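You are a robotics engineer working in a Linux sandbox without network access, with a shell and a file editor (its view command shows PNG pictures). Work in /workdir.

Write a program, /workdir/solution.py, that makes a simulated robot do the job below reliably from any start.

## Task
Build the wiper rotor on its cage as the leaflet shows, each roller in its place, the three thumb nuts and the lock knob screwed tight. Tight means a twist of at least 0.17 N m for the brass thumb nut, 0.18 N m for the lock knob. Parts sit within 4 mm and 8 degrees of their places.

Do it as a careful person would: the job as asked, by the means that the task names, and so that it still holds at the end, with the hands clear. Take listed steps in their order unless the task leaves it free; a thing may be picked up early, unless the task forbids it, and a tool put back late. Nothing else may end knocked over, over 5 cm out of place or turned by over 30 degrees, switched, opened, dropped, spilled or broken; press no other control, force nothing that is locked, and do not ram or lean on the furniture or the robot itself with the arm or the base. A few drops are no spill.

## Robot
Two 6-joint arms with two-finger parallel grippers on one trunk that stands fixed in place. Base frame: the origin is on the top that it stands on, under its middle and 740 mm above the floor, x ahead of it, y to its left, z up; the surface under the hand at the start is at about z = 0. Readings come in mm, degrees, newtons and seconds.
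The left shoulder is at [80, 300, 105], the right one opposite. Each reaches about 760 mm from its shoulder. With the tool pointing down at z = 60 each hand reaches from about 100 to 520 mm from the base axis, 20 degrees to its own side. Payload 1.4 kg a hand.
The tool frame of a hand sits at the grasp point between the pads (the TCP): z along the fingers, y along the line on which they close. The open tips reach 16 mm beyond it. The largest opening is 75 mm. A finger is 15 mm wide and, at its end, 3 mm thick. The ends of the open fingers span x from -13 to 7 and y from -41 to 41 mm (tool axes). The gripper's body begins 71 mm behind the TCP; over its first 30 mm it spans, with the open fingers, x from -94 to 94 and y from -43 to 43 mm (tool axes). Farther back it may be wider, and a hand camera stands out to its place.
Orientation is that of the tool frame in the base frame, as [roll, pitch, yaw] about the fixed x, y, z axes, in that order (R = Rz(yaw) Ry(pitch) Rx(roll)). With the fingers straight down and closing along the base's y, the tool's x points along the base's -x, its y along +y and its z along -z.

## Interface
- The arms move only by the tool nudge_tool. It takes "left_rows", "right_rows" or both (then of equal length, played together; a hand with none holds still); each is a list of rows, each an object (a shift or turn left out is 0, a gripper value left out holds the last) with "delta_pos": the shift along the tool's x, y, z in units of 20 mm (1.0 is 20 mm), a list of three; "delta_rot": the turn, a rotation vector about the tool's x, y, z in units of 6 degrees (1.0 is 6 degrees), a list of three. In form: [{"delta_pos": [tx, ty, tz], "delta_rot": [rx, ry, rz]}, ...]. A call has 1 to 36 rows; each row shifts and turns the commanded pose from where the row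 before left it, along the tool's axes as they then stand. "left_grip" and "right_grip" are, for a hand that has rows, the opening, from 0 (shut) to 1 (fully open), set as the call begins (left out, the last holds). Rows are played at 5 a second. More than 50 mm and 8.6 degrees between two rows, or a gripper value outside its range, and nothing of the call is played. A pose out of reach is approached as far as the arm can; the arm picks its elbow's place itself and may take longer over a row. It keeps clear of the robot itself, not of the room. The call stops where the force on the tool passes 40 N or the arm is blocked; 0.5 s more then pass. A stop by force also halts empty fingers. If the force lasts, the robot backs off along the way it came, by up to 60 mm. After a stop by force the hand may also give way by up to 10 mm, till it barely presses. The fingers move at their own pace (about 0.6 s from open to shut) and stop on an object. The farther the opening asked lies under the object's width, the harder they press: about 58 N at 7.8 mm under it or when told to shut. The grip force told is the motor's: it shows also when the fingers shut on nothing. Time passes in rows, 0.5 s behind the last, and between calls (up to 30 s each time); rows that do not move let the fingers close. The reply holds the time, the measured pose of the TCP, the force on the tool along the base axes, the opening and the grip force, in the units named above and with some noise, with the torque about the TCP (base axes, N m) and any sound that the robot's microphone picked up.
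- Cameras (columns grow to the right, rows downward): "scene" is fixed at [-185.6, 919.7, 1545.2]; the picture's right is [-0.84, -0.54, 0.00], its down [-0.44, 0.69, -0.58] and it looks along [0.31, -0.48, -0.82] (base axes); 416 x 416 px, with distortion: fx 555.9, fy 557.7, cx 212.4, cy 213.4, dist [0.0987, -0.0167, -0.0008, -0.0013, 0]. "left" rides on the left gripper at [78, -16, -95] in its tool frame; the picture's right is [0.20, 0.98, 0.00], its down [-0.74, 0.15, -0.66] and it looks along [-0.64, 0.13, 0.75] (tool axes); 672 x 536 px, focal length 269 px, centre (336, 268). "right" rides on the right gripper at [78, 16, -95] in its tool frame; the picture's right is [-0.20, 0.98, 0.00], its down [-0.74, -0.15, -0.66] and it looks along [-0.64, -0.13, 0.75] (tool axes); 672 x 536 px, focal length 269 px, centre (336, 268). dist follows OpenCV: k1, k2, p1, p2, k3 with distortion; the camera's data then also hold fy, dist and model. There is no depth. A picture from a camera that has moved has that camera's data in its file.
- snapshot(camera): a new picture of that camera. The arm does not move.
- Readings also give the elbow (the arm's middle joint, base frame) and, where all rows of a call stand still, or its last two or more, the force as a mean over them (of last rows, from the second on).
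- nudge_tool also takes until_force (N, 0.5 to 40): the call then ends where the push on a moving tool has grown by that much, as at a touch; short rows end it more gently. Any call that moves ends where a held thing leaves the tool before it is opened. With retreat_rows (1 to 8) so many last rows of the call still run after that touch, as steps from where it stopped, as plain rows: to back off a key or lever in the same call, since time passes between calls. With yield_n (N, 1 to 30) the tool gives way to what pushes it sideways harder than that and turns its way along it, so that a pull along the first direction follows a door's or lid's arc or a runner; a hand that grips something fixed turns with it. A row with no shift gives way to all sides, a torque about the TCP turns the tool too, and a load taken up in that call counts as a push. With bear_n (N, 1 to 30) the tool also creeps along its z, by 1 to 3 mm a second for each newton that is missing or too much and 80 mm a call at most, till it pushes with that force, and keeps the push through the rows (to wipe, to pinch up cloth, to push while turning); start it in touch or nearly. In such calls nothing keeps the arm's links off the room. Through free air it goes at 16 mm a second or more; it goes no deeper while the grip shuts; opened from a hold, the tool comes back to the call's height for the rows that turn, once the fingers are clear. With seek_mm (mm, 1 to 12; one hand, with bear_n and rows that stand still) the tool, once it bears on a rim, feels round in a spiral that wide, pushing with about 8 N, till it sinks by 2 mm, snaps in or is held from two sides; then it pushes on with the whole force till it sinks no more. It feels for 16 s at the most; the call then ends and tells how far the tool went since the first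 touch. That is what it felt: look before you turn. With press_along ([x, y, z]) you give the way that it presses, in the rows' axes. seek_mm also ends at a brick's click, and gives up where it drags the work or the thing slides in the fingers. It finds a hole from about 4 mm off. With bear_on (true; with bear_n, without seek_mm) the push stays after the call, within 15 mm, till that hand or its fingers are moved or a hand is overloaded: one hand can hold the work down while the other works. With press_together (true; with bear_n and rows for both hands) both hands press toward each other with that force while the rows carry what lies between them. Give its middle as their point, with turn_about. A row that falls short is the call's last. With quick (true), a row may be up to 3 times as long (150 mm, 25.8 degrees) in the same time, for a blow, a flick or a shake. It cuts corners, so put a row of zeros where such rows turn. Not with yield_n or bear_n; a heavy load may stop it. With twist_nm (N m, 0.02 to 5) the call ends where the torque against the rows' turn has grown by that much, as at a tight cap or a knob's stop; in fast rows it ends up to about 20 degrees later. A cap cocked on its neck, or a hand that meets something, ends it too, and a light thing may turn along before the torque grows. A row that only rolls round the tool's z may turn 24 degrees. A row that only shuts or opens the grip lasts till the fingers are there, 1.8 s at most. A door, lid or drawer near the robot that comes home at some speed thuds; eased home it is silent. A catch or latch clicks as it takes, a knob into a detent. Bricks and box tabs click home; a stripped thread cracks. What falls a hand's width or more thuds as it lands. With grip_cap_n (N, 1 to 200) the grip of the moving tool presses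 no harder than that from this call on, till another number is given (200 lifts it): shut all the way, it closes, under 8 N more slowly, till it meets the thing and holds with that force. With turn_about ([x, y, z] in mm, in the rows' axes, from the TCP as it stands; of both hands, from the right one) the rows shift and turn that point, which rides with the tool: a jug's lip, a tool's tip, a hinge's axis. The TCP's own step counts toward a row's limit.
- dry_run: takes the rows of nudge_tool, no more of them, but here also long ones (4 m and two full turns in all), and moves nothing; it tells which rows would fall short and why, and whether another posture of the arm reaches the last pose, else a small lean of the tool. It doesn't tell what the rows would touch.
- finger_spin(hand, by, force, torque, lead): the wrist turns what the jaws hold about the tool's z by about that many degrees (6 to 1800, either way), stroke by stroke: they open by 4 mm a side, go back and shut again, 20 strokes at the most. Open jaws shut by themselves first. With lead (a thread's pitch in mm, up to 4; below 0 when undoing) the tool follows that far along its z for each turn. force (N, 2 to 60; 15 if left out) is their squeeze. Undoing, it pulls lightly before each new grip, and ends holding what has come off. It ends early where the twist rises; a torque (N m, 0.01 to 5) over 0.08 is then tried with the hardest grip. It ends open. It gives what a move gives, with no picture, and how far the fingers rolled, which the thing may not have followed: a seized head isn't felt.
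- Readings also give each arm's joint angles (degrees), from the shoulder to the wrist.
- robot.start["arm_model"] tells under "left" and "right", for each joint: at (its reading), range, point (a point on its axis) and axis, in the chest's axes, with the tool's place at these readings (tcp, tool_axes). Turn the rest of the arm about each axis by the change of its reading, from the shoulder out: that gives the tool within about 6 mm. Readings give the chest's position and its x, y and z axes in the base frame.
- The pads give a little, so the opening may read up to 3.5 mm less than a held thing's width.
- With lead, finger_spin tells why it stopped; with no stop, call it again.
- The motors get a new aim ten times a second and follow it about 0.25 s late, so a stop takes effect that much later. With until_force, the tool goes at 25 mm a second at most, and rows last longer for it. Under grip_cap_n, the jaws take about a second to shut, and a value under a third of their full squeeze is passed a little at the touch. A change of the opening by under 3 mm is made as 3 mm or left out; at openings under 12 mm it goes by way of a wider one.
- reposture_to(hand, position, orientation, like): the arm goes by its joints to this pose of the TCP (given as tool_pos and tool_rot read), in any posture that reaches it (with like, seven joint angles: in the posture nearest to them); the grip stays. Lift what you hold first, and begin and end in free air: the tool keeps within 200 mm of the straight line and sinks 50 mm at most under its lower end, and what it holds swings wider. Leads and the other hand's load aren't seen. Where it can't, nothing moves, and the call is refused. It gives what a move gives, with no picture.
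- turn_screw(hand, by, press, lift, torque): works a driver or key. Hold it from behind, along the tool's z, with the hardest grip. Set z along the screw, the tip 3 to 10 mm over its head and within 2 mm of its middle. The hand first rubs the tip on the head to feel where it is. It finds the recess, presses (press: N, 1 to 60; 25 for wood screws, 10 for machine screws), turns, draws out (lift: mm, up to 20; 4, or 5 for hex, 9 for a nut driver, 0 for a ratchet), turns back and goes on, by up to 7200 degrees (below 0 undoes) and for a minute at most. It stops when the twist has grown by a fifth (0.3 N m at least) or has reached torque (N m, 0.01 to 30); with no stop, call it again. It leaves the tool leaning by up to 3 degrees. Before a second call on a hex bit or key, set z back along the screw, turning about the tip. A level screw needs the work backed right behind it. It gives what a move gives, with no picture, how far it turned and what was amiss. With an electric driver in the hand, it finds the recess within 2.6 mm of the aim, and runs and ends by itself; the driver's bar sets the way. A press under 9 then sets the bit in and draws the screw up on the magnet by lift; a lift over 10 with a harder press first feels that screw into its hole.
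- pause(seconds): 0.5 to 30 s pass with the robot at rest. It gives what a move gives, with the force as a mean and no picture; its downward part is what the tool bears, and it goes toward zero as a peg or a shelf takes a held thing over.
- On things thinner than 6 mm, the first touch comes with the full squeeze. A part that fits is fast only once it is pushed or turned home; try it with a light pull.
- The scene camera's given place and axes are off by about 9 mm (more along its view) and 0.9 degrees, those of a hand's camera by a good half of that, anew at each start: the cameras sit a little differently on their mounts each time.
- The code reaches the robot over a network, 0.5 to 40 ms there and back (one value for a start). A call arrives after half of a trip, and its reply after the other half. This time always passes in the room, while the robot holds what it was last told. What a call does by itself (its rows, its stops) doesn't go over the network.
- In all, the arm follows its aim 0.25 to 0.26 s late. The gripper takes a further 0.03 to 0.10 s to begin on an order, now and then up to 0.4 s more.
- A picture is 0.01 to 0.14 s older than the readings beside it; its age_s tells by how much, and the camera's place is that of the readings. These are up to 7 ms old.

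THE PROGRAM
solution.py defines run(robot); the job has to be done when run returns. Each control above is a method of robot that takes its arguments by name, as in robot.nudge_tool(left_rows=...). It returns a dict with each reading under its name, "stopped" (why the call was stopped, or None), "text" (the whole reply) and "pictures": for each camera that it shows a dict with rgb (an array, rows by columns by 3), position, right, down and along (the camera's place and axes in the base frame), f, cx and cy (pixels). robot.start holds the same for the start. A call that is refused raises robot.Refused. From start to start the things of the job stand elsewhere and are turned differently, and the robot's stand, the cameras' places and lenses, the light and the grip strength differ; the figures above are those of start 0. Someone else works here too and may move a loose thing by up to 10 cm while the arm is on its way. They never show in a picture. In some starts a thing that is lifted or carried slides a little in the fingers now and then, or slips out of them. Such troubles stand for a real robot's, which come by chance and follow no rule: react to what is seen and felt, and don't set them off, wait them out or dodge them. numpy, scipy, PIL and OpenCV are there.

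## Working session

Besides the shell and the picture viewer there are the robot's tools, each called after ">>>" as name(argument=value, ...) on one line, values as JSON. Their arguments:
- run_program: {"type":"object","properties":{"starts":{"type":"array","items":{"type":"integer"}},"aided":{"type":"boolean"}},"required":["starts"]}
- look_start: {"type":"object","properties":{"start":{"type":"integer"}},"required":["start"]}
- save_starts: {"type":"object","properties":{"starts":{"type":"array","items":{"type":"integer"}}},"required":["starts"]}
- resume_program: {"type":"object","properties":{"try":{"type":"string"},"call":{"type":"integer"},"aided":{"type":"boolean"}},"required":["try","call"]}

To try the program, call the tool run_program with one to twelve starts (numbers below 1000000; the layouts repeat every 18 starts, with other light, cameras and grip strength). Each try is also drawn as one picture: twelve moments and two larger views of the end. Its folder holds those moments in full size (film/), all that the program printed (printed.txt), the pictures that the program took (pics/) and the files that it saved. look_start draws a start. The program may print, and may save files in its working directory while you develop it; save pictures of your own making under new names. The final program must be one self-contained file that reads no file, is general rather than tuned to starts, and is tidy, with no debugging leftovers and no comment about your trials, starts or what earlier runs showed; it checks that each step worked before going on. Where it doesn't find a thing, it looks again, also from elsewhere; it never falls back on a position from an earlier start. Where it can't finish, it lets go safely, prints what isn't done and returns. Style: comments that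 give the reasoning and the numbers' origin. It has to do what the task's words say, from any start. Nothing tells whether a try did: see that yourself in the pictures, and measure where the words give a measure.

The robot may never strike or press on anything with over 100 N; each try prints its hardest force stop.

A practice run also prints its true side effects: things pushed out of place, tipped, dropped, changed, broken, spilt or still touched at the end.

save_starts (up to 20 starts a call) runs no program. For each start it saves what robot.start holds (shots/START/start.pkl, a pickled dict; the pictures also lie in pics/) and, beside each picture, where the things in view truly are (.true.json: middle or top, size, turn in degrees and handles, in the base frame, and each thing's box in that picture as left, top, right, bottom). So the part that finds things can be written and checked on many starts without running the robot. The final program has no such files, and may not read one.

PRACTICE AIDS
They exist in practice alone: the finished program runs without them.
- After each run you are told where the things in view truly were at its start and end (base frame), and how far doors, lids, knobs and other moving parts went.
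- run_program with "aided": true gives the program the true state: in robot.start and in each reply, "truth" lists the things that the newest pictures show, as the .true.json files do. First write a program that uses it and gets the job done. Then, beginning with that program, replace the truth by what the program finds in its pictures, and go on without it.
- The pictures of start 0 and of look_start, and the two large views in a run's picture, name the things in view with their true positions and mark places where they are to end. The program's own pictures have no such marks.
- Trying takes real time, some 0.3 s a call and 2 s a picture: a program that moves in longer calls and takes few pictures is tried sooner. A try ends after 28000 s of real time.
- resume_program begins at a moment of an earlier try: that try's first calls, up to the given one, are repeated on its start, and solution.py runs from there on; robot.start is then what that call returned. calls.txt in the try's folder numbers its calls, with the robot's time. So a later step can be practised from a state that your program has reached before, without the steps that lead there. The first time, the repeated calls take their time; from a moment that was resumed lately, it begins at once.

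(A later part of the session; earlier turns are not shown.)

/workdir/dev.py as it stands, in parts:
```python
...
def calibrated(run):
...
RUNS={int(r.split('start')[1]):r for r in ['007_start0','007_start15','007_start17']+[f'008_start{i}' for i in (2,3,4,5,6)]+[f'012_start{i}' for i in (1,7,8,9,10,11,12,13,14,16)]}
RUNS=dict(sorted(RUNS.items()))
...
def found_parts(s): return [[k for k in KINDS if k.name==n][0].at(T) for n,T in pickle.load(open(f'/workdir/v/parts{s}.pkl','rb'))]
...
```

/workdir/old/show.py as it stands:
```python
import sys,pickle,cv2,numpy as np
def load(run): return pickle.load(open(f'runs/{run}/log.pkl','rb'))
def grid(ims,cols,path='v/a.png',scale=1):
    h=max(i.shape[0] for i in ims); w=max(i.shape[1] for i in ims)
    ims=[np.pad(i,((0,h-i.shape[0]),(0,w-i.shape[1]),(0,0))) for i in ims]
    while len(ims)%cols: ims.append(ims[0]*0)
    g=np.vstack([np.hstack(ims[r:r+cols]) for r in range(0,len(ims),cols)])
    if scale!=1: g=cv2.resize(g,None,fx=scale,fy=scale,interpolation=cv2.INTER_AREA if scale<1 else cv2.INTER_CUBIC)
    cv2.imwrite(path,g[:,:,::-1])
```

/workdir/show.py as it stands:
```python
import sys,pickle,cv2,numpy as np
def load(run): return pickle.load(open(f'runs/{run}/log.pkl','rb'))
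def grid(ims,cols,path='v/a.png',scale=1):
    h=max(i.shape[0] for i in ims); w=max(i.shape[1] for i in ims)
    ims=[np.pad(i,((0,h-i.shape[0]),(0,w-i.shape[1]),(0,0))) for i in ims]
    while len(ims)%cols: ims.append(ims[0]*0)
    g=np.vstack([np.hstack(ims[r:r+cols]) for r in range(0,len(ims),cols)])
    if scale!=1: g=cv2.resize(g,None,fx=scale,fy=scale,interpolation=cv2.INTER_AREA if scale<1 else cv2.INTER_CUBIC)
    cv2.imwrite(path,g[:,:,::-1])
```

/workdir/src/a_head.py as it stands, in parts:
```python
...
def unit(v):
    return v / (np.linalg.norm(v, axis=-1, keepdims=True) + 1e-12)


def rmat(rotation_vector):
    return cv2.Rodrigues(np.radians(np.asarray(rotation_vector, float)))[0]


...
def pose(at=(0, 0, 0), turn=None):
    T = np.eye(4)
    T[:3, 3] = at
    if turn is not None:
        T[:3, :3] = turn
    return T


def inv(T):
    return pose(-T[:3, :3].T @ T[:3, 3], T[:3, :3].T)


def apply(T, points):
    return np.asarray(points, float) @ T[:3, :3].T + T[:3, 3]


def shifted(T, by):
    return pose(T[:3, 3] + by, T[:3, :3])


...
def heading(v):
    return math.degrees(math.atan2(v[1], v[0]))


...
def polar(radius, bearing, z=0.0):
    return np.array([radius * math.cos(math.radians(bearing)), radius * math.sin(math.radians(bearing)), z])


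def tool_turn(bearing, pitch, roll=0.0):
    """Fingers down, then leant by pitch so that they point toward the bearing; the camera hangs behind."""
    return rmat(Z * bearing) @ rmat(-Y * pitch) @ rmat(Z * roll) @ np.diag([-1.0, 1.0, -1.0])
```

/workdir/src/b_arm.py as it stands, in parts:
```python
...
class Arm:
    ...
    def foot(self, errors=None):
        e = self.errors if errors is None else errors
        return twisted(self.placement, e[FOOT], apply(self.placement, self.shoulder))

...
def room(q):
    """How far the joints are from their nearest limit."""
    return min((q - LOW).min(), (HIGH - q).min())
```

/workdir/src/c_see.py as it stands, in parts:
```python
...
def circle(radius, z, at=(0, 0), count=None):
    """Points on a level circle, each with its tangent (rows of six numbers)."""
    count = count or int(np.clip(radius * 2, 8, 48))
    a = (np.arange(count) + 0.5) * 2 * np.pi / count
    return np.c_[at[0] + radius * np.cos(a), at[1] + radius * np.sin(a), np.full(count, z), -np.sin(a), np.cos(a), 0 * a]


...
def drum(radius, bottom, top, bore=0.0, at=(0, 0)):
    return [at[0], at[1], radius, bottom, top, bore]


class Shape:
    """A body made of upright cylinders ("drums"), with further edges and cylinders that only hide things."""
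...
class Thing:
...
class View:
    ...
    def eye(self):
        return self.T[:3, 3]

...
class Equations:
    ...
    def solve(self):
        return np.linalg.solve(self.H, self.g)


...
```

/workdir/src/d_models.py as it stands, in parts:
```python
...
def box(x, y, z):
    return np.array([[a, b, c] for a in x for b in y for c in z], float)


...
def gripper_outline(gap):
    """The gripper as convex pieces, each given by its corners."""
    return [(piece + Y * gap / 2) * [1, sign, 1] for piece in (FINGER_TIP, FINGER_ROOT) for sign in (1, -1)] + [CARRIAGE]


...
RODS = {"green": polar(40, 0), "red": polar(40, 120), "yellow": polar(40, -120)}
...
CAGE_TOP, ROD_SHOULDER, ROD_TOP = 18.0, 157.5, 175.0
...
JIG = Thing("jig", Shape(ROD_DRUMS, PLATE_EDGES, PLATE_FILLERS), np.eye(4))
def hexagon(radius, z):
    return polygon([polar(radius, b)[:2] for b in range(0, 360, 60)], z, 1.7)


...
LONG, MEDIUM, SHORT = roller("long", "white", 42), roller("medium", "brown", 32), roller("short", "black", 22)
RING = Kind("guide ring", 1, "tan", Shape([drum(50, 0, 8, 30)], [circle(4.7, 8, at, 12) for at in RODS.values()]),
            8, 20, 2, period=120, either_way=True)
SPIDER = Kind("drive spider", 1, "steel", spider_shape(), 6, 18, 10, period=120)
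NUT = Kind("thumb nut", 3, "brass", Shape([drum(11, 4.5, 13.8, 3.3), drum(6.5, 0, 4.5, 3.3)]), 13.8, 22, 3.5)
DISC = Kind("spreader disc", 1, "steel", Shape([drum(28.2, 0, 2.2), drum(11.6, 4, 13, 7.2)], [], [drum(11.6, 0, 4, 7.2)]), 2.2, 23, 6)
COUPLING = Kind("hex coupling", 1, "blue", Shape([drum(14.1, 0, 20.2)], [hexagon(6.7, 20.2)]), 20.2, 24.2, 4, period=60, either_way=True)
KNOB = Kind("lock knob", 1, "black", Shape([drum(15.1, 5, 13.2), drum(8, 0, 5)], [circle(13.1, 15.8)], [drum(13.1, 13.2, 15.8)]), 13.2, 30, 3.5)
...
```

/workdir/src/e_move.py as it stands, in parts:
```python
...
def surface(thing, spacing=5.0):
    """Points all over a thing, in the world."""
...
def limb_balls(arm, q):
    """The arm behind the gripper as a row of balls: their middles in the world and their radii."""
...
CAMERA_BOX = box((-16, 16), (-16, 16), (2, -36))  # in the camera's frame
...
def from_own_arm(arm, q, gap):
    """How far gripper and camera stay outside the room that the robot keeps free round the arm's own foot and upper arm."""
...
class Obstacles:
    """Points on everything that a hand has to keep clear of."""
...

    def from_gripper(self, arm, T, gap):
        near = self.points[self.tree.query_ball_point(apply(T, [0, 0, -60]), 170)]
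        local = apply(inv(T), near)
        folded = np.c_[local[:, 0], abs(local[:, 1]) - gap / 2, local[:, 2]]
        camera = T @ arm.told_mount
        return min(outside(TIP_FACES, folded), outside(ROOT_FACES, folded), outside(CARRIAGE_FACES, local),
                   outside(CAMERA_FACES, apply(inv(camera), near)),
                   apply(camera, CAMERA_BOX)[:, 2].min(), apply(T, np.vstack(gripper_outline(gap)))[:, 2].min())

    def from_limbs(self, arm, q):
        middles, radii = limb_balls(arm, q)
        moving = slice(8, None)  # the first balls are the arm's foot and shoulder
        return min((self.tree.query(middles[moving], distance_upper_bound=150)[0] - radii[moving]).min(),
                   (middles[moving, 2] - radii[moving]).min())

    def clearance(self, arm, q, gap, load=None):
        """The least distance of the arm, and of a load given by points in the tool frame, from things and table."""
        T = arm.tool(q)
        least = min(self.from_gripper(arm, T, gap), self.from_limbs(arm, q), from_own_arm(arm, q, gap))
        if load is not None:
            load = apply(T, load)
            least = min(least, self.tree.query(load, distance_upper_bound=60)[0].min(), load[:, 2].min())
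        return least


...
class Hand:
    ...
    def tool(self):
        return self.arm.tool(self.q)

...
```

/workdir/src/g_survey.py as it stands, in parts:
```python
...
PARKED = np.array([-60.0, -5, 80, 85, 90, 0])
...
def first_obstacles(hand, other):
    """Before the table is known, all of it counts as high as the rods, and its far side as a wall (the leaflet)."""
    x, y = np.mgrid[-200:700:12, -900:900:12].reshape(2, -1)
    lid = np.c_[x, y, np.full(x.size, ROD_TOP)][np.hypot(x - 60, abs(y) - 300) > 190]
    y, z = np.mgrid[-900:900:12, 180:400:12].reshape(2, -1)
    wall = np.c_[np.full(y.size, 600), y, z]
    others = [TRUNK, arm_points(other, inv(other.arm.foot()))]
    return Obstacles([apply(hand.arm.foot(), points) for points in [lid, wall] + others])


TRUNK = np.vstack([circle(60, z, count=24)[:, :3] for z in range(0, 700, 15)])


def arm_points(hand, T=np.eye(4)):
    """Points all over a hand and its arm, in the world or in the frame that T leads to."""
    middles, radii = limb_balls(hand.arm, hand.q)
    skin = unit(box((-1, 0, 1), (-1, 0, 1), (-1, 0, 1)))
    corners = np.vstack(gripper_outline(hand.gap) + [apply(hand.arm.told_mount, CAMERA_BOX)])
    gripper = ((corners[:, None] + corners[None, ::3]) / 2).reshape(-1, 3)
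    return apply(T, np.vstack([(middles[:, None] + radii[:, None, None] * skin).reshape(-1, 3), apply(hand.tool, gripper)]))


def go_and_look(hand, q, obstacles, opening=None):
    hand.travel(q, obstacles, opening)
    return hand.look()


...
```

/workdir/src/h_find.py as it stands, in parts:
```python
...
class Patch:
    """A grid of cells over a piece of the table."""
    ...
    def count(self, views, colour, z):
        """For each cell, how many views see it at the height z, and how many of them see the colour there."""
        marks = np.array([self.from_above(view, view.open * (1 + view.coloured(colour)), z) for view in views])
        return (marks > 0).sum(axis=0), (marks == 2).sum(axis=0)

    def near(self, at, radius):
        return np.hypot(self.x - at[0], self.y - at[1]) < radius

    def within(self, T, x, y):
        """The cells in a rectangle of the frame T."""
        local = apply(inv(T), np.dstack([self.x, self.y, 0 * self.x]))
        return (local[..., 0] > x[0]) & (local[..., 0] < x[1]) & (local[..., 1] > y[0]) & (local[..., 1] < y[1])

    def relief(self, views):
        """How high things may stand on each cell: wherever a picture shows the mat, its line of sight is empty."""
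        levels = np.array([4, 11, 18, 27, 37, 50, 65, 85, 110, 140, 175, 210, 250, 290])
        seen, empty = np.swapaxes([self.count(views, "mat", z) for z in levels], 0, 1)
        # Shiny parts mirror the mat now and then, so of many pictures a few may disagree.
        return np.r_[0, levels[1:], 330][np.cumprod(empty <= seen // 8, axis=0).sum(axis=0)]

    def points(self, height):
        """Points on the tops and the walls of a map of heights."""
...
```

View /workdir/v/a.png

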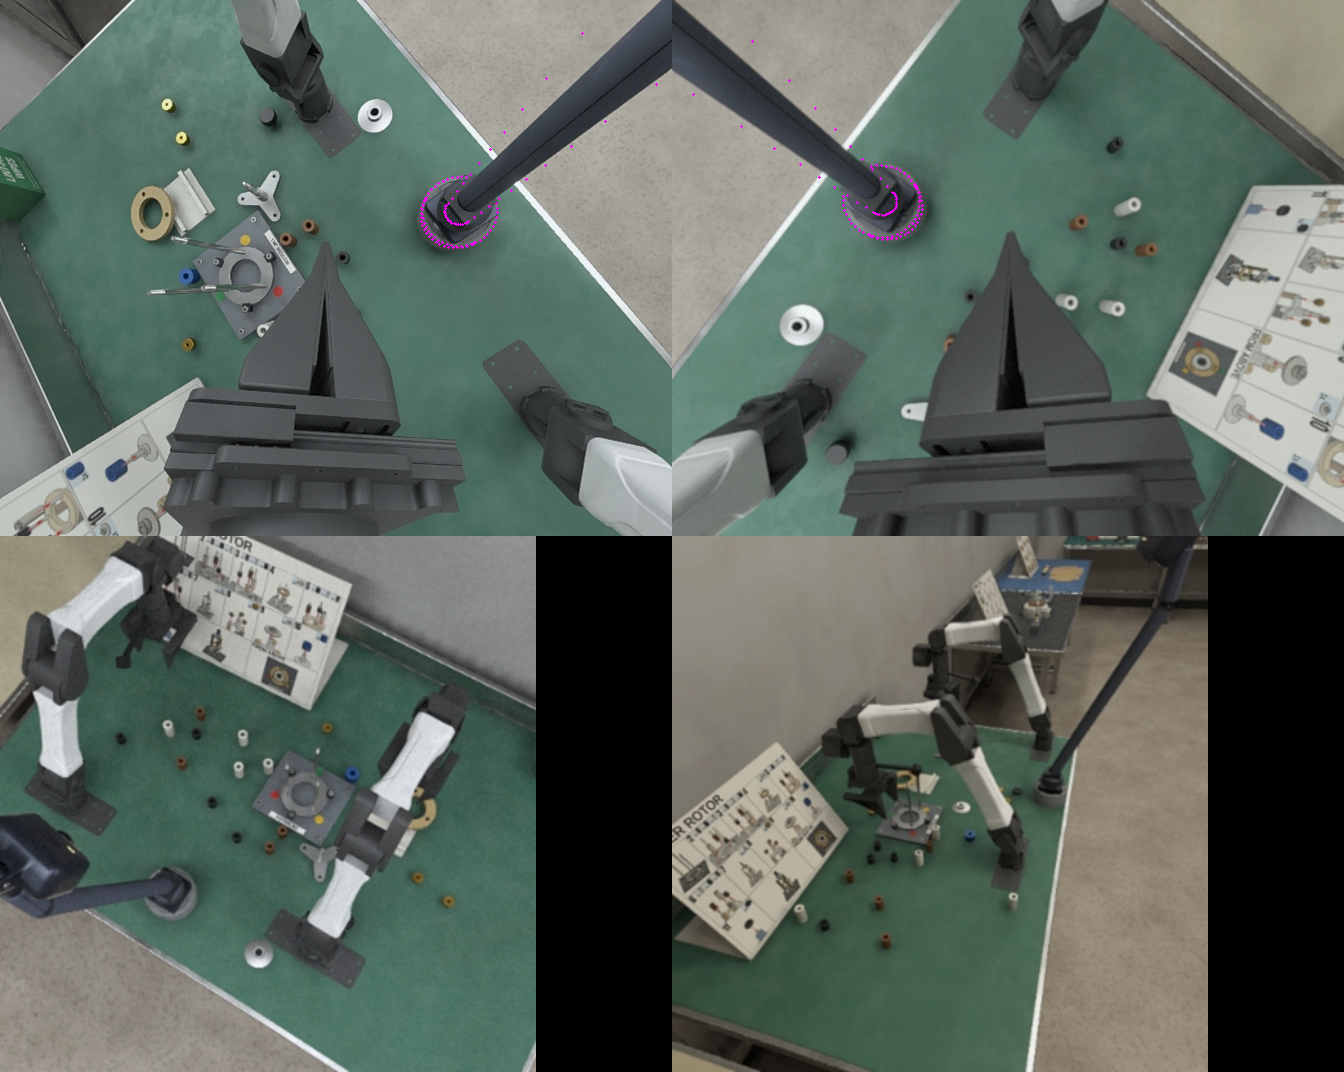

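```bash
cd /workdir && export OMP_NUM_THREADS=1 && python3 - <<'E'
s=open('/workdir/src/g_survey.py').read()
s=s.replace('''TRUNK = np.vstack([circle(60, z, count=24)[:, :3] for z in range(0, 700, 15)])
''','''# The robot's own fixed parts in the base frame, with the room that it keeps free round them: the trunk (a pole
# on a round foot) and the two plates that the arms stand on.
TRUNK = surface(Thing("trunk", Shape([drum(56, 0, 45), drum(42, 45, 70), drum(30, 70, 700)]), np.eye(4)), 8)
FOOT_PLATE = np.mgrid[24:97:6, 198:403:6, 2:21:18].reshape(3, -1).T
''').replace('''    others = [TRUNK, arm_points(other, inv(other.arm.foot()))]
    return Obstacles([apply(hand.arm.foot(), points) for points in [lid, wall] + others])''','''    # The first joints' zero errors of a few degrees turn each arm's idea of the base frame, so the trunk counts thicker.
    others = [TRUNK * [1.8, 1.8, 1], apply(inv(other.arm.foot()), arm_points(other.arm, other.q, other.gap))]
    return Obstacles([apply(hand.arm.foot(), points) for points in [lid, wall] + others])''')
i=s.index('def arm_points'); j=s.index('def go_and_look')
s=s[:i]+'''def arm_points(arm, q, gap):
    """Points all over an arm and its hand, in the world."""
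    middles, radii = limb_balls(arm, q)
    skin = unit(box((-1, 0, 1), (-1, 0, 1), (-1, 0, 1)))
    corners = np.vstack(gripper_outline(gap) + [apply(arm.told_mount, CAMERA_BOX)])
    gripper = ((corners[:, None] + corners[None, ::3]) / 2).reshape(-1, 3)
    return np.vstack([(middles[:, None] + radii[:, None, None] * skin).reshape(-1, 3), apply(arm.tool(q), gripper)])


'''+s[j:]
open('/workdir/src/g_survey.py','w').write(s)
s=open('/workdir/src/e_move.py').read()
s=s.replace('''    def from_gripper(self, arm, T, gap):
''','''    def from_gripper(self, arm, T, gap):
        """The least distance of gripper and camera from things; for all but the fingertips also from the table."""
''').replace('''apply(T, np.vstack(gripper_outline(gap)))[:, 2].min())''','''apply(T, np.vstack(gripper_outline(gap)[2:]))[:, 2].min())''')
s=s.replace('''    def clearance(self, arm, q, gap, load=None):
        """The least distance of the arm, and of a load given by points in the tool frame, from things and table."""
        T = arm.tool(q)
        least = min(self.from_gripper(arm, T, gap), self.from_limbs(arm, q), from_own_arm(arm, q, gap))
''','''    def from_arm(self, arm, q, gap):
        return min(self.from_gripper(arm, arm.tool(q), gap), self.from_limbs(arm, q), from_own_arm(arm, q, gap))

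    def clearance(self, arm, q, gap, load=None):
        """The least distance of the arm, and of a load given by points in the tool frame, from things and table."""
        T = arm.tool(q)
        least = min(self.from_arm(arm, q, gap), apply(T, [0, 0, 16])[2])
''')
open('/workdir/src/e_move.py','w').write(s)
E
cat > src/i_plan.py <<'E'
# ---------------------------------------------------------------- the steps, and the ways to do them


class Step:
    """A part's place ("seat") and the height of the tip of the rod or stud that it has to go over."""

    def __init__(self, kind, where, seat, entry):
        self.kind, self.seat, self.entry = kind, seat, entry
        self.name = f"the {kind.name} {where}"

    def at_height(self, z, turn=0.0):
        return shifted(self.seat, Z * (z - self.seat[2, 3])) @ pose(turn=rmat(Z * turn))


# The leaflet's pictures 2, 3, 5 and 6: each rod's rollers from the bottom up.  The ring (picture 4) lies halfway.
ROLLERS = {"red": (LONG, SHORT, MEDIUM, MEDIUM), "green": (MEDIUM, MEDIUM, SHORT, LONG), "yellow": (SHORT, LONG, LONG, SHORT)}


def cage_steps():
    """The leaflet's pictures 2 to 8."""
    steps, tops = [], dict.fromkeys(RODS, CAGE_TOP)
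    for layer in range(4):
        if layer == 2:
            steps.append(Step(RING, "on the rods", pose(Z * tops["red"]), ROD_TOP))
            tops = {rod: z + RING.height for rod, z in tops.items()}
        for rod, kinds in ROLLERS.items():
            steps.append(Step(kinds[layer], f"in layer {layer + 1} of the {rod} rod", pose(RODS[rod] + Z * tops[rod]), ROD_TOP))
            tops[rod] += kinds[layer].height
    steps.append(Step(SPIDER, "on the rods", pose(Z * ROD_SHOULDER), ROD_TOP))
    return steps + [Step(NUT, f"on the {rod} rod", pose(at + Z * (ROD_SHOULDER + 6)), ROD_TOP) for rod, at in RODS.items()]


def shaft_steps(spider):
    """The leaflet's pictures 9 to 11, given the spider's pose."""
    return [Step(kind, "on the shaft", spider @ pose(Z * z), spider[2, 3] + SPIDER.height)
            for kind, z in ((DISC, 28.2), (COUPLING, 41.6), (KNOB, 61.8))]


def base_frame(hands):
    """Where the robot's base truly lies in the world, by the two shoulders."""
    left, right = (apply(hand.arm.foot(), hand.arm.shoulder) for hand in hands)
    turn = rmat(Z * (heading(left - right) - 90))
    return pose((left + right) / 2 * [1, 1, 0] - turn @ [60, 0, 0], turn)


def fixed_points(views, patch, base, parts):
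    """Points on everything that stays where it is: the robot, the jig, the ring's stand, the leaflet and the like."""
    height = patch.relief(views)
    known = patch.within(np.eye(4), (-92, 86), (-97, 97)) | patch.near(base[:3, 3], 75)
    known |= patch.within(base, (8, 112), (185, 415)) | patch.within(base, (8, 112), (-415, -185))
    for part in parts:
        known |= patch.near(part.at, part.kind.radius + 10)
    height[~ndimage.binary_opening((height > 0) & ~known, np.ones((3, 3)))] = 0
    # Where no mat shows behind a thing, the relief is as high as can be.  Only the leaflet, at the far side, is tall.
    height = np.where(patch.within(base, (480, 900), (-900, 900)), height, np.minimum(height, 60))
    # The ring's stand is a white rectangle with rails 12 mm high; the ring hides some of it.
    seen, hits = patch.count(views, "white", 8)
    white = ndimage.binary_opening((hits > 0.6 * seen) & ~patch.within(np.eye(4), (-85, 80), (-90, 90)), np.ones((2, 2)))
    for part in parts:
        if part.kind is not RING:
            white &= ~patch.near(part.at, part.kind.radius + 5)
    labels, _ = ndimage.label(ndimage.binary_dilation(white | (patch.count(views, "tan", 15)[1] > 0.5 * seen), iterations=2))
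    for number, cells in enumerate(ndimage.find_objects(labels), 1):
        own = white & (labels == number)
        if own.sum() > 30 and max(labels[cells].shape) * patch.CELL < 220:
            height[ndimage.binary_dilation(labels == number, iterations=3)] = 0
            height[ndimage.find_objects(own.astype(int))[0]] = 12
    plate = np.mgrid[-80:76:5, -85:86:5, 3:11:7].reshape(3, -1).T
    return [patch.points(height), plate, surface(JIG, 4), apply(base, np.vstack([TRUNK, FOOT_PLATE, FOOT_PLATE * [1, -1, 1]]))]


def turns_of(kind):
    """The turns about its axis after which a part is as good as before."""
    return range(0, 360, kind.period or 15)


def grips_on(kind, pitch):
    """The poses of the tool, in a part's frame, in which it can hold that part with the fingers leant by pitch."""
    if kind is RING:
        # Across its wall, between two holes, so that the fingers go down between the rods.
        spots = [(polar(40, b + aside), b + aside + way) for b in (60, 180, 300) for aside in (0, -18, 18) for way in (90, -90)]
    else:
        # The coupling is drawn round but is 24 mm across one way and 28 the other, in step with its hexagon.
        spots = [(np.zeros(3), b) for b in range(0, 360, 60 if kind is COUPLING else 15)]
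    for at, bearing in spots:
        turn = tool_turn(bearing, pitch)
        # The pads end in a wedge.  The part's axis goes through its lowest part, so that they hold as much as can be.
        x, y, _ = at - turn @ [1.5 + 0.08 * pitch, 0, 16]
        yield pose([x, y, kind.reach - min(turn[2] @ [7, 0, 16], turn[2] @ [-4, 0, 16])], turn)


def opening_for(kind):
    return kind.width + 13


def hover_for(kind):
    """How far above its grip the hand waits and looks: with the fingertips clear of the part's top."""
    return max(35, kind.height - kind.reach + 12)


def comfort(q):
    """Less near a joint's limit, with a straight elbow or with a wrist that is bent far aside."""
    return min(room(q), 10) / 2 - max(55 - q[2], 0) / 4 - abs(q[4] - 90) / 12


def rate_column(arm, T, heights, gap, obstacles, least=3.0):
    """How good it is to move the tool straight up and down through these heights above T; None if it can't be done."""
    postures = []
    for height in heights:
        postures.append(arm.solve(shifted(T, Z * height)))
        if postures[-1] is None:
            return None
    clear = 20.0
    for q in postures:
        clear = min(clear, obstacles.from_arm(arm, q, gap))
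        if clear < least:
            return None
    return min(map(comfort, postures)) - 40 / clear


def pick_options(hand, part, pitch, obstacles):
    """The grips with which a hand can take a part, each with its rating."""
    hover = hover_for(part.kind)
    rated = [(rate_column(hand.arm, part.T @ grip, (0, hover / 2, hover), opening_for(part.kind), obstacles), grip)
             for grip in grips_on(part.kind, pitch)]
    return [(rating, grip) for rating, grip in rated if rating is not None]


ABOVE = 24.0  # a part comes in so far above the tip that it has to go over


def place_option(hand, grip, step, obstacles):
    """The best turn of the part for this step, with its rating, or None."""
    depth = min(step.entry - step.seat[2, 3], 25)
    rated = [(rate_column(hand.arm, step.at_height(step.entry, turn) @ grip, (ABOVE, 0, -depth), step.kind.width + 6, obstacles), turn)
             for turn in turns_of(step.kind)]
    return max([pair for pair in rated if pair[0] is not None], default=None)


E
cat >> dev.py <<'E'
class H:
    def __init__(s,name,arm): s.name=name; s.arm=arm; s.q=PARKED.copy(); s.gap=75
E
cat > t1.py <<'E'
exec(open('dev.py').read())
ims=[]
for s in map(int,sys.argv[1:]):
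    run=RUNS[s]; A,V=calibrated(run); views=V['left']+V['right']; hands=[H(h,A[h]) for h in ('left','right')]; B=base_frame(hands)
    J=inv(B)[:3,3]; P=Patch(-J[:2]+[-150,-780],-J[:2]+[780,780]); F=found_parts(s); t0=time.time()
    fx=fixed_points(views,P,B,F); pickle.dump(fx,open(f'v/fixed{s}.pkl','wb'))
    pts=np.vstack(fx+[surface(p) for p in F]); pts=pts[np.argsort(pts[:,2])]; im=np.zeros((156*2,260*2),np.uint8)
    u=((pts[:,:2]+J[:2])*-1+[780,780])/3; ok=(u>=0).all(1)&(u[:,0]<310)&(u[:,1]<519); u=u[ok].astype(int)
    im[u[:,0],u[:,1]]=np.clip(30+pts[ok,2]*2,0,255); im=cv2.applyColorMap(cv2.dilate(im,np.ones((2,2),np.uint8)),cv2.COLORMAP_TURBO)[...,::-1]
    cv2.imwrite(f'v/m{s}.png',im[...,::-1])
    st={x.kind:x for x in cage_steps()+shaft_steps(pose(Z*ROD_SHOULDER))}; out=[]; direct={'left':0,'right':0}
    for p in F:
        best=None; anyp=None
        for h,o in (hands,hands[::-1]):
            ob=Obstacles(fx+[surface(x) for x in F if x is not p]+[arm_points(o.arm,PARKED,75)])
            for pitch in (-20,-10,0,10,20,25,30,35,40):
                opts=sorted(pick_options(h,p,pitch,ob),key=lambda x:-x[0])
                if opts and (anyp is None or opts[0][0]>anyp[0]): anyp=(round(opts[0][0],1),h.name,pitch)
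                if pitch<20: continue
                for r,g in opts[:3 if p.kind.period else 1]:
                    pl=place_option(h,g,st[p.kind],ob)
                    if pl and (best is None or r+pl[0]>best[0]): best=(round(r+pl[0],1),h.name,pitch)
        if best and best[0]>-8: direct[best[1]]+=1
        else: out.append((p.kind.name[-6:],apply(inv(B),p.at)[:2].round().astype(int).tolist(),best and float(best[0]),anyp and (float(anyp[0]),anyp[1][0],anyp[2])))
    print(s,J[:2].round(),direct,len(out),[o for o in out if not o[3] or o[3][0]<-4],'%.0fs'%(time.time()-t0),flush=True)
E
(python3 t1.py 0 1 2 3 4 5 6 7 8 > v/o1.txt 2>&1 & python3 t1.py 9 10 11 12 13 14 15 16 17 > v/o2.txt 2>&1; wait); cat v/o1.txt v/o2.txt; python3 -c "
from show import *
grid([cv2.imread(f'v/m{s}.png')[...,::-1] for s in range(18)],3,scale=.85)"
```

```text
0 [366. -76.] {'left': 2, 'right': 17} 1 [('mb nut', [135, -309], None, None)] 25s
1 [372.  27.] {'left': 15, 'right': 4} 1 [] 25s
2 [ 379. -168.] {'left': 0, 'right': 20} 0 [] 24s
3 [384.  19.] {'left': 13, 'right': 7} 0 [] 25s
4 [377. -71.] {'left': 4, 'right': 16} 0 [] 26s
5 [383. 114.] {'left': 19, 'right': 1} 0 [] 24s
6 [383. -56.] {'left': 4, 'right': 16} 0 [] 25s
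7 [ 320. -123.] {'left': 1, 'right': 19} 0 [] 30s
8 [330.  23.] {'left': 7, 'right': 12} 1 [('roller', [15, 198], None, None)] 27s
9 [384. -63.] {'left': 5, 'right': 15} 0 [] 25s
10 [ 364. -123.] {'left': 2, 'right': 18} 0 [] 24s
11 [ 374. -180.] {'left': 0, 'right': 17} 3 [('k knob', [100, -400], None, None), ('e ring', [413, -356], None, None)] 26s
12 [ 333. -126.] {'left': 0, 'right': 18} 2 [('r disc', [-1, -210], None, None), ('k knob', [141, -332], None, None)] 28s
13 [ 374. -167.] {'left': 0, 'right': 17} 3 [] 23s
14 [372. -17.] {'left': 11, 'right': 7} 2 [('e ring', [406, -206], -8.5, (-7.6, 'r', 20)), ('mb nut', [143, -321], None, None)] 21s
15 [363. 236.] {'left': 19, 'right': 0} 1 [('roller', [11, 447], None, None)] 24s
16 [320. -69.] {'left': 3, 'right': 17} 0 [] 27s
17 [ 372. -270.] {'left': 0, 'right': 18} 2 [] 23s
```

View /workdir/v/a.png

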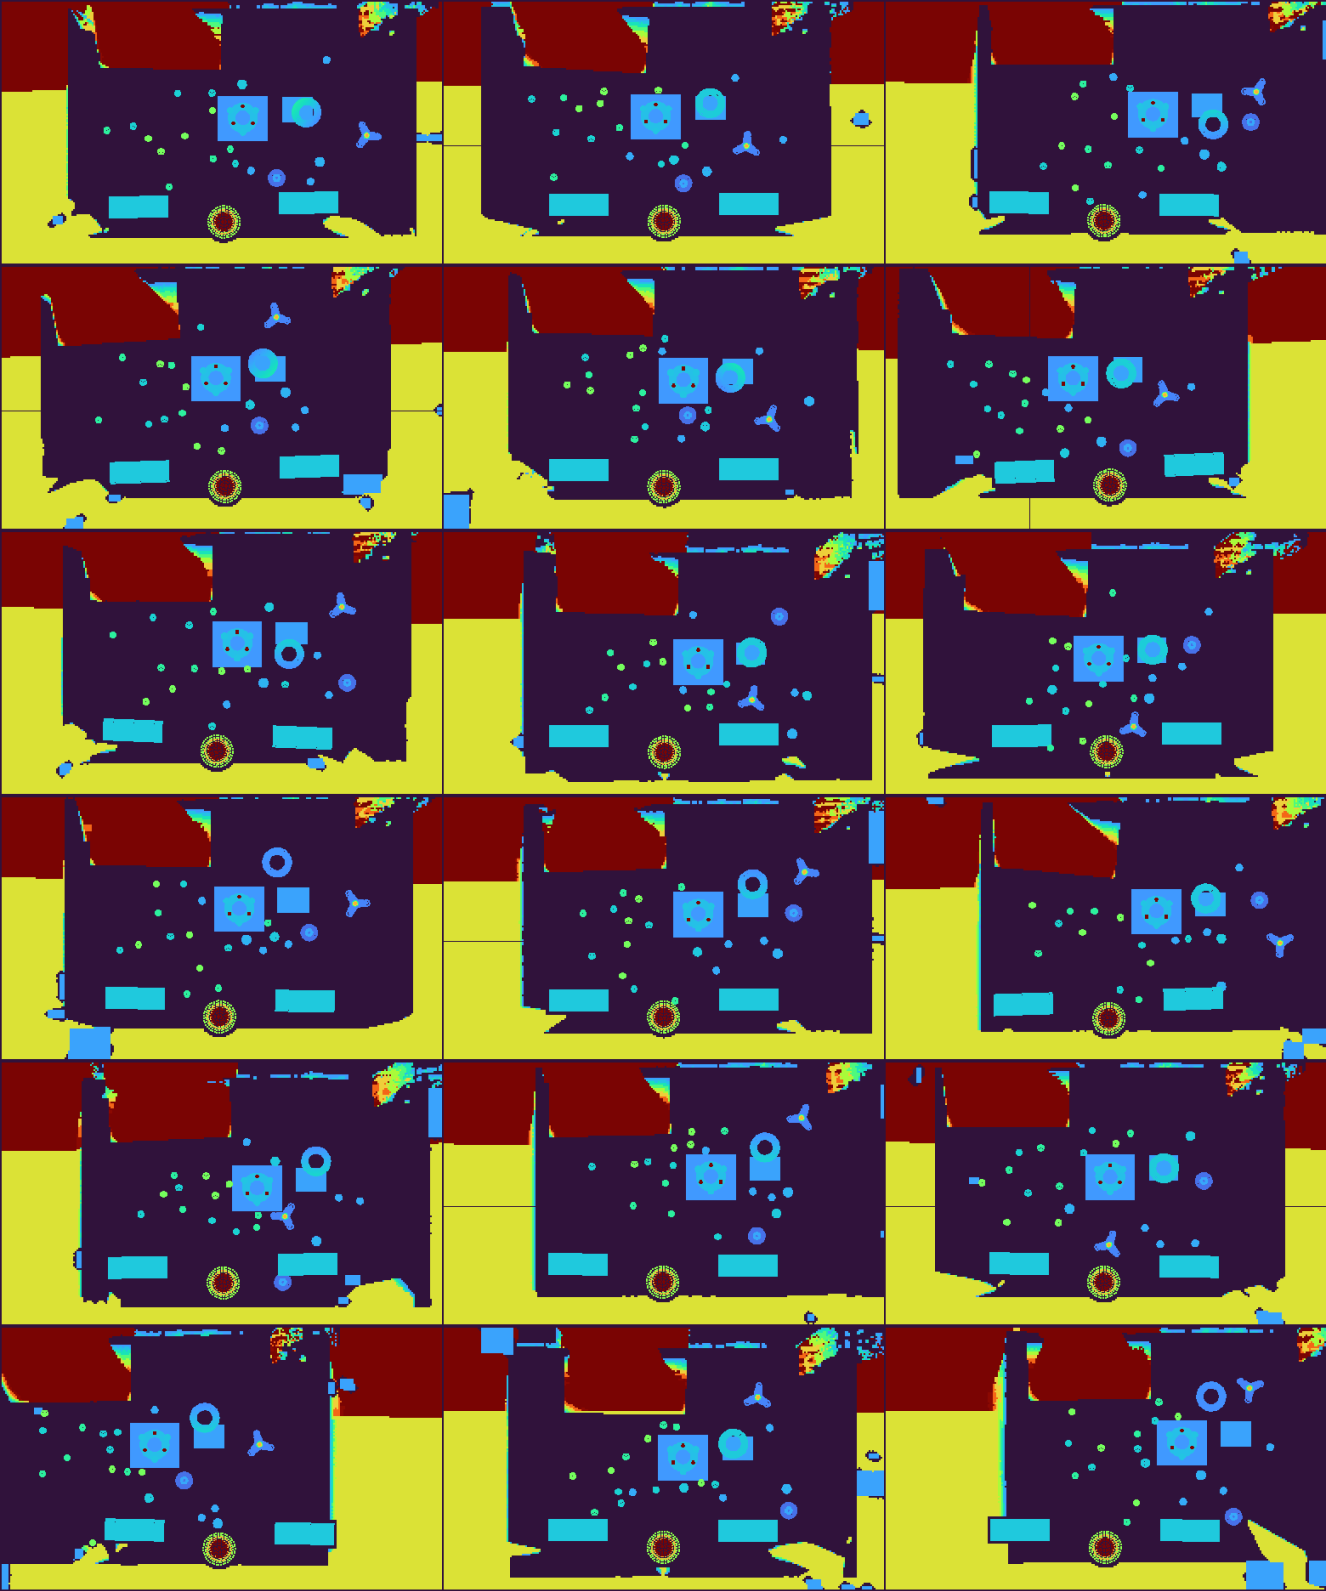

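```bash
cd /workdir && export OMP_NUM_THREADS=1 && cat > t1.py <<'E'
exec(open('dev.py').read())
for s,at in ((0,(135,-309)),(8,(15,198)),(11,(100,-400)),(12,(-1,-210)),(12,(141,-332)),(14,(143,-321)),(15,(11,447))):
    run=RUNS[s]; A,V=calibrated(run); hands=[H(h,A[h]) for h in ('left','right')]; B=base_frame(hands); F=found_parts(s); fx=pickle.load(open(f'v/fixed{s}.pkl','rb'))
    p=min(F,key=lambda p:np.linalg.norm(apply(inv(B),p.at)[:2]-at)); print(s,p.kind.name,at)
    for h,o in (hands,hands[::-1]):
        ob=Obstacles(fx[:3]+[apply(B,TRUNK)]+[surface(x) for x in F if x is not p]); pl=Obstacles([apply(B,np.vstack([FOOT_PLATE,FOOT_PLATE*[1,-1,1]]))]); oa=Obstacles([arm_points(o.arm,PARKED,75)]); res=[]
        for pitch in range(-45,50,5):
            for i,g in enumerate(grips_on(p.kind,pitch)):
                qs=[h.arm.solve(shifted(p.T@g,Z*z)) for z in (0,35)]
                if any(q is None for q in qs): continue
                w=opening_for(p.kind)
                c=[min(from_own_arm(h.arm,q,w) for q in qs)]+[min(min(b.from_gripper(h.arm,h.arm.tool(q),w),b.from_limbs(h.arm,q)) for q in qs) for b in (ob,pl,oa)]
                res.append((min(c),pitch,i*15,np.round(c),qs[0].round()))
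        res.sort(key=lambda r:-r[0]); print('  ',h.name,len(res))
        for r in res[:2]: print('      ',*r[1:])
E
python3 t1.py
```

```text
0 thumb nut (135, -309)
   left 10
       45 240 [99.  9. 14. -4.] [ 75.  60.  45.  38.  58. -36.]
       40 255 [99. 12. 15. -7.] [ 78.  58.  46.  37.  71. -22.]
   right 304
       -35 300 [-1. -1. 12. 12.] [-40.   7. 141.  62.  81.  14.]
       -40 300 [ 3. -4.  8.  8.] [-41.  13. 139.  64.  81.  12.]
8 medium roller (15, 198)
   left 294
       -15 180 [ 4.  2.  4. 28.] [142. -14. 144.  63. 100. -39.]
       -10 180 [-0. 12.  4. 31.] [139. -20. 146.  62.  97. -43.]
   right 96
       40 150 [99. -0. -1. 22.] [ 87.  39.  78.  41.  52. -55.]
       45 150 [99.  8. -1. 18.] [ 85.  37.  83.  35.  47. -55.]
11 lock knob (100, -400)
   left 0
   right 318
       -30 0 [ 2. 15.  4. 15.] [-31.   4. 140.  62. 103. -28.]
       -40 285 [1. 8. 3. 8.] [-72.  23. 124.  72.  86.   2.]
12 spreader disc (-1, -210)
   left 71
       45 195 [99.  2.  3.  5.] [ 86.  51.  59.  63.  47. -74.]
       -15 15 [99.  1. -0. -0.] [ 86.  54.  52.  74.  76. 102.]
   right 287
       5 225 [ 3. 20.  4. 34.] [140. -38. 152.  65.  86. -86.]
       10 225 [ 3. 25.  3. 34.] [132. -38. 151.  67.  81. -95.]
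12 lock knob (141, -332)
   left 4
       45 255 [ 99.  14.  14. -10.] [ 78.  61.  44.  36.  72. -18.]
       45 285 [ 99.  14.  -5. -13.] [83. 57. 53. 29. 97.  7.]
   right 298
       -40 300 [5. 8. 8. 8.] [-45.  17. 134.  70.  82.  11.]
       -35 300 [ 4. 12. 12. 12.] [-44.  11. 136.  68.  83.  13.]
14 thumb nut (143, -321)
   left 6
       45 270 [ 99.   0.  12. -11.] [83. 53. 60. 20. 86. -5.]
       45 255 [ 99.   4.  14. -11.] [ 80.  55.  54.  25.  73. -18.]
   right 299
       -40 300 [8. 8. 8. 8.] [-44.  16. 135.  69.  79.  15.]
       -40 315 [6. 8. 8. 8.] [-34.  18. 133.  70.  82.  11.]
15 long roller (11, 447)
   left 294
       -35 15 [52.  2. 26. 26.] [-64.   4. 138.  59. 116. -44.]
       -40 15 [51.  2. 22. 22.] [-62.  10. 137.  61. 119. -40.]
   right 0
```

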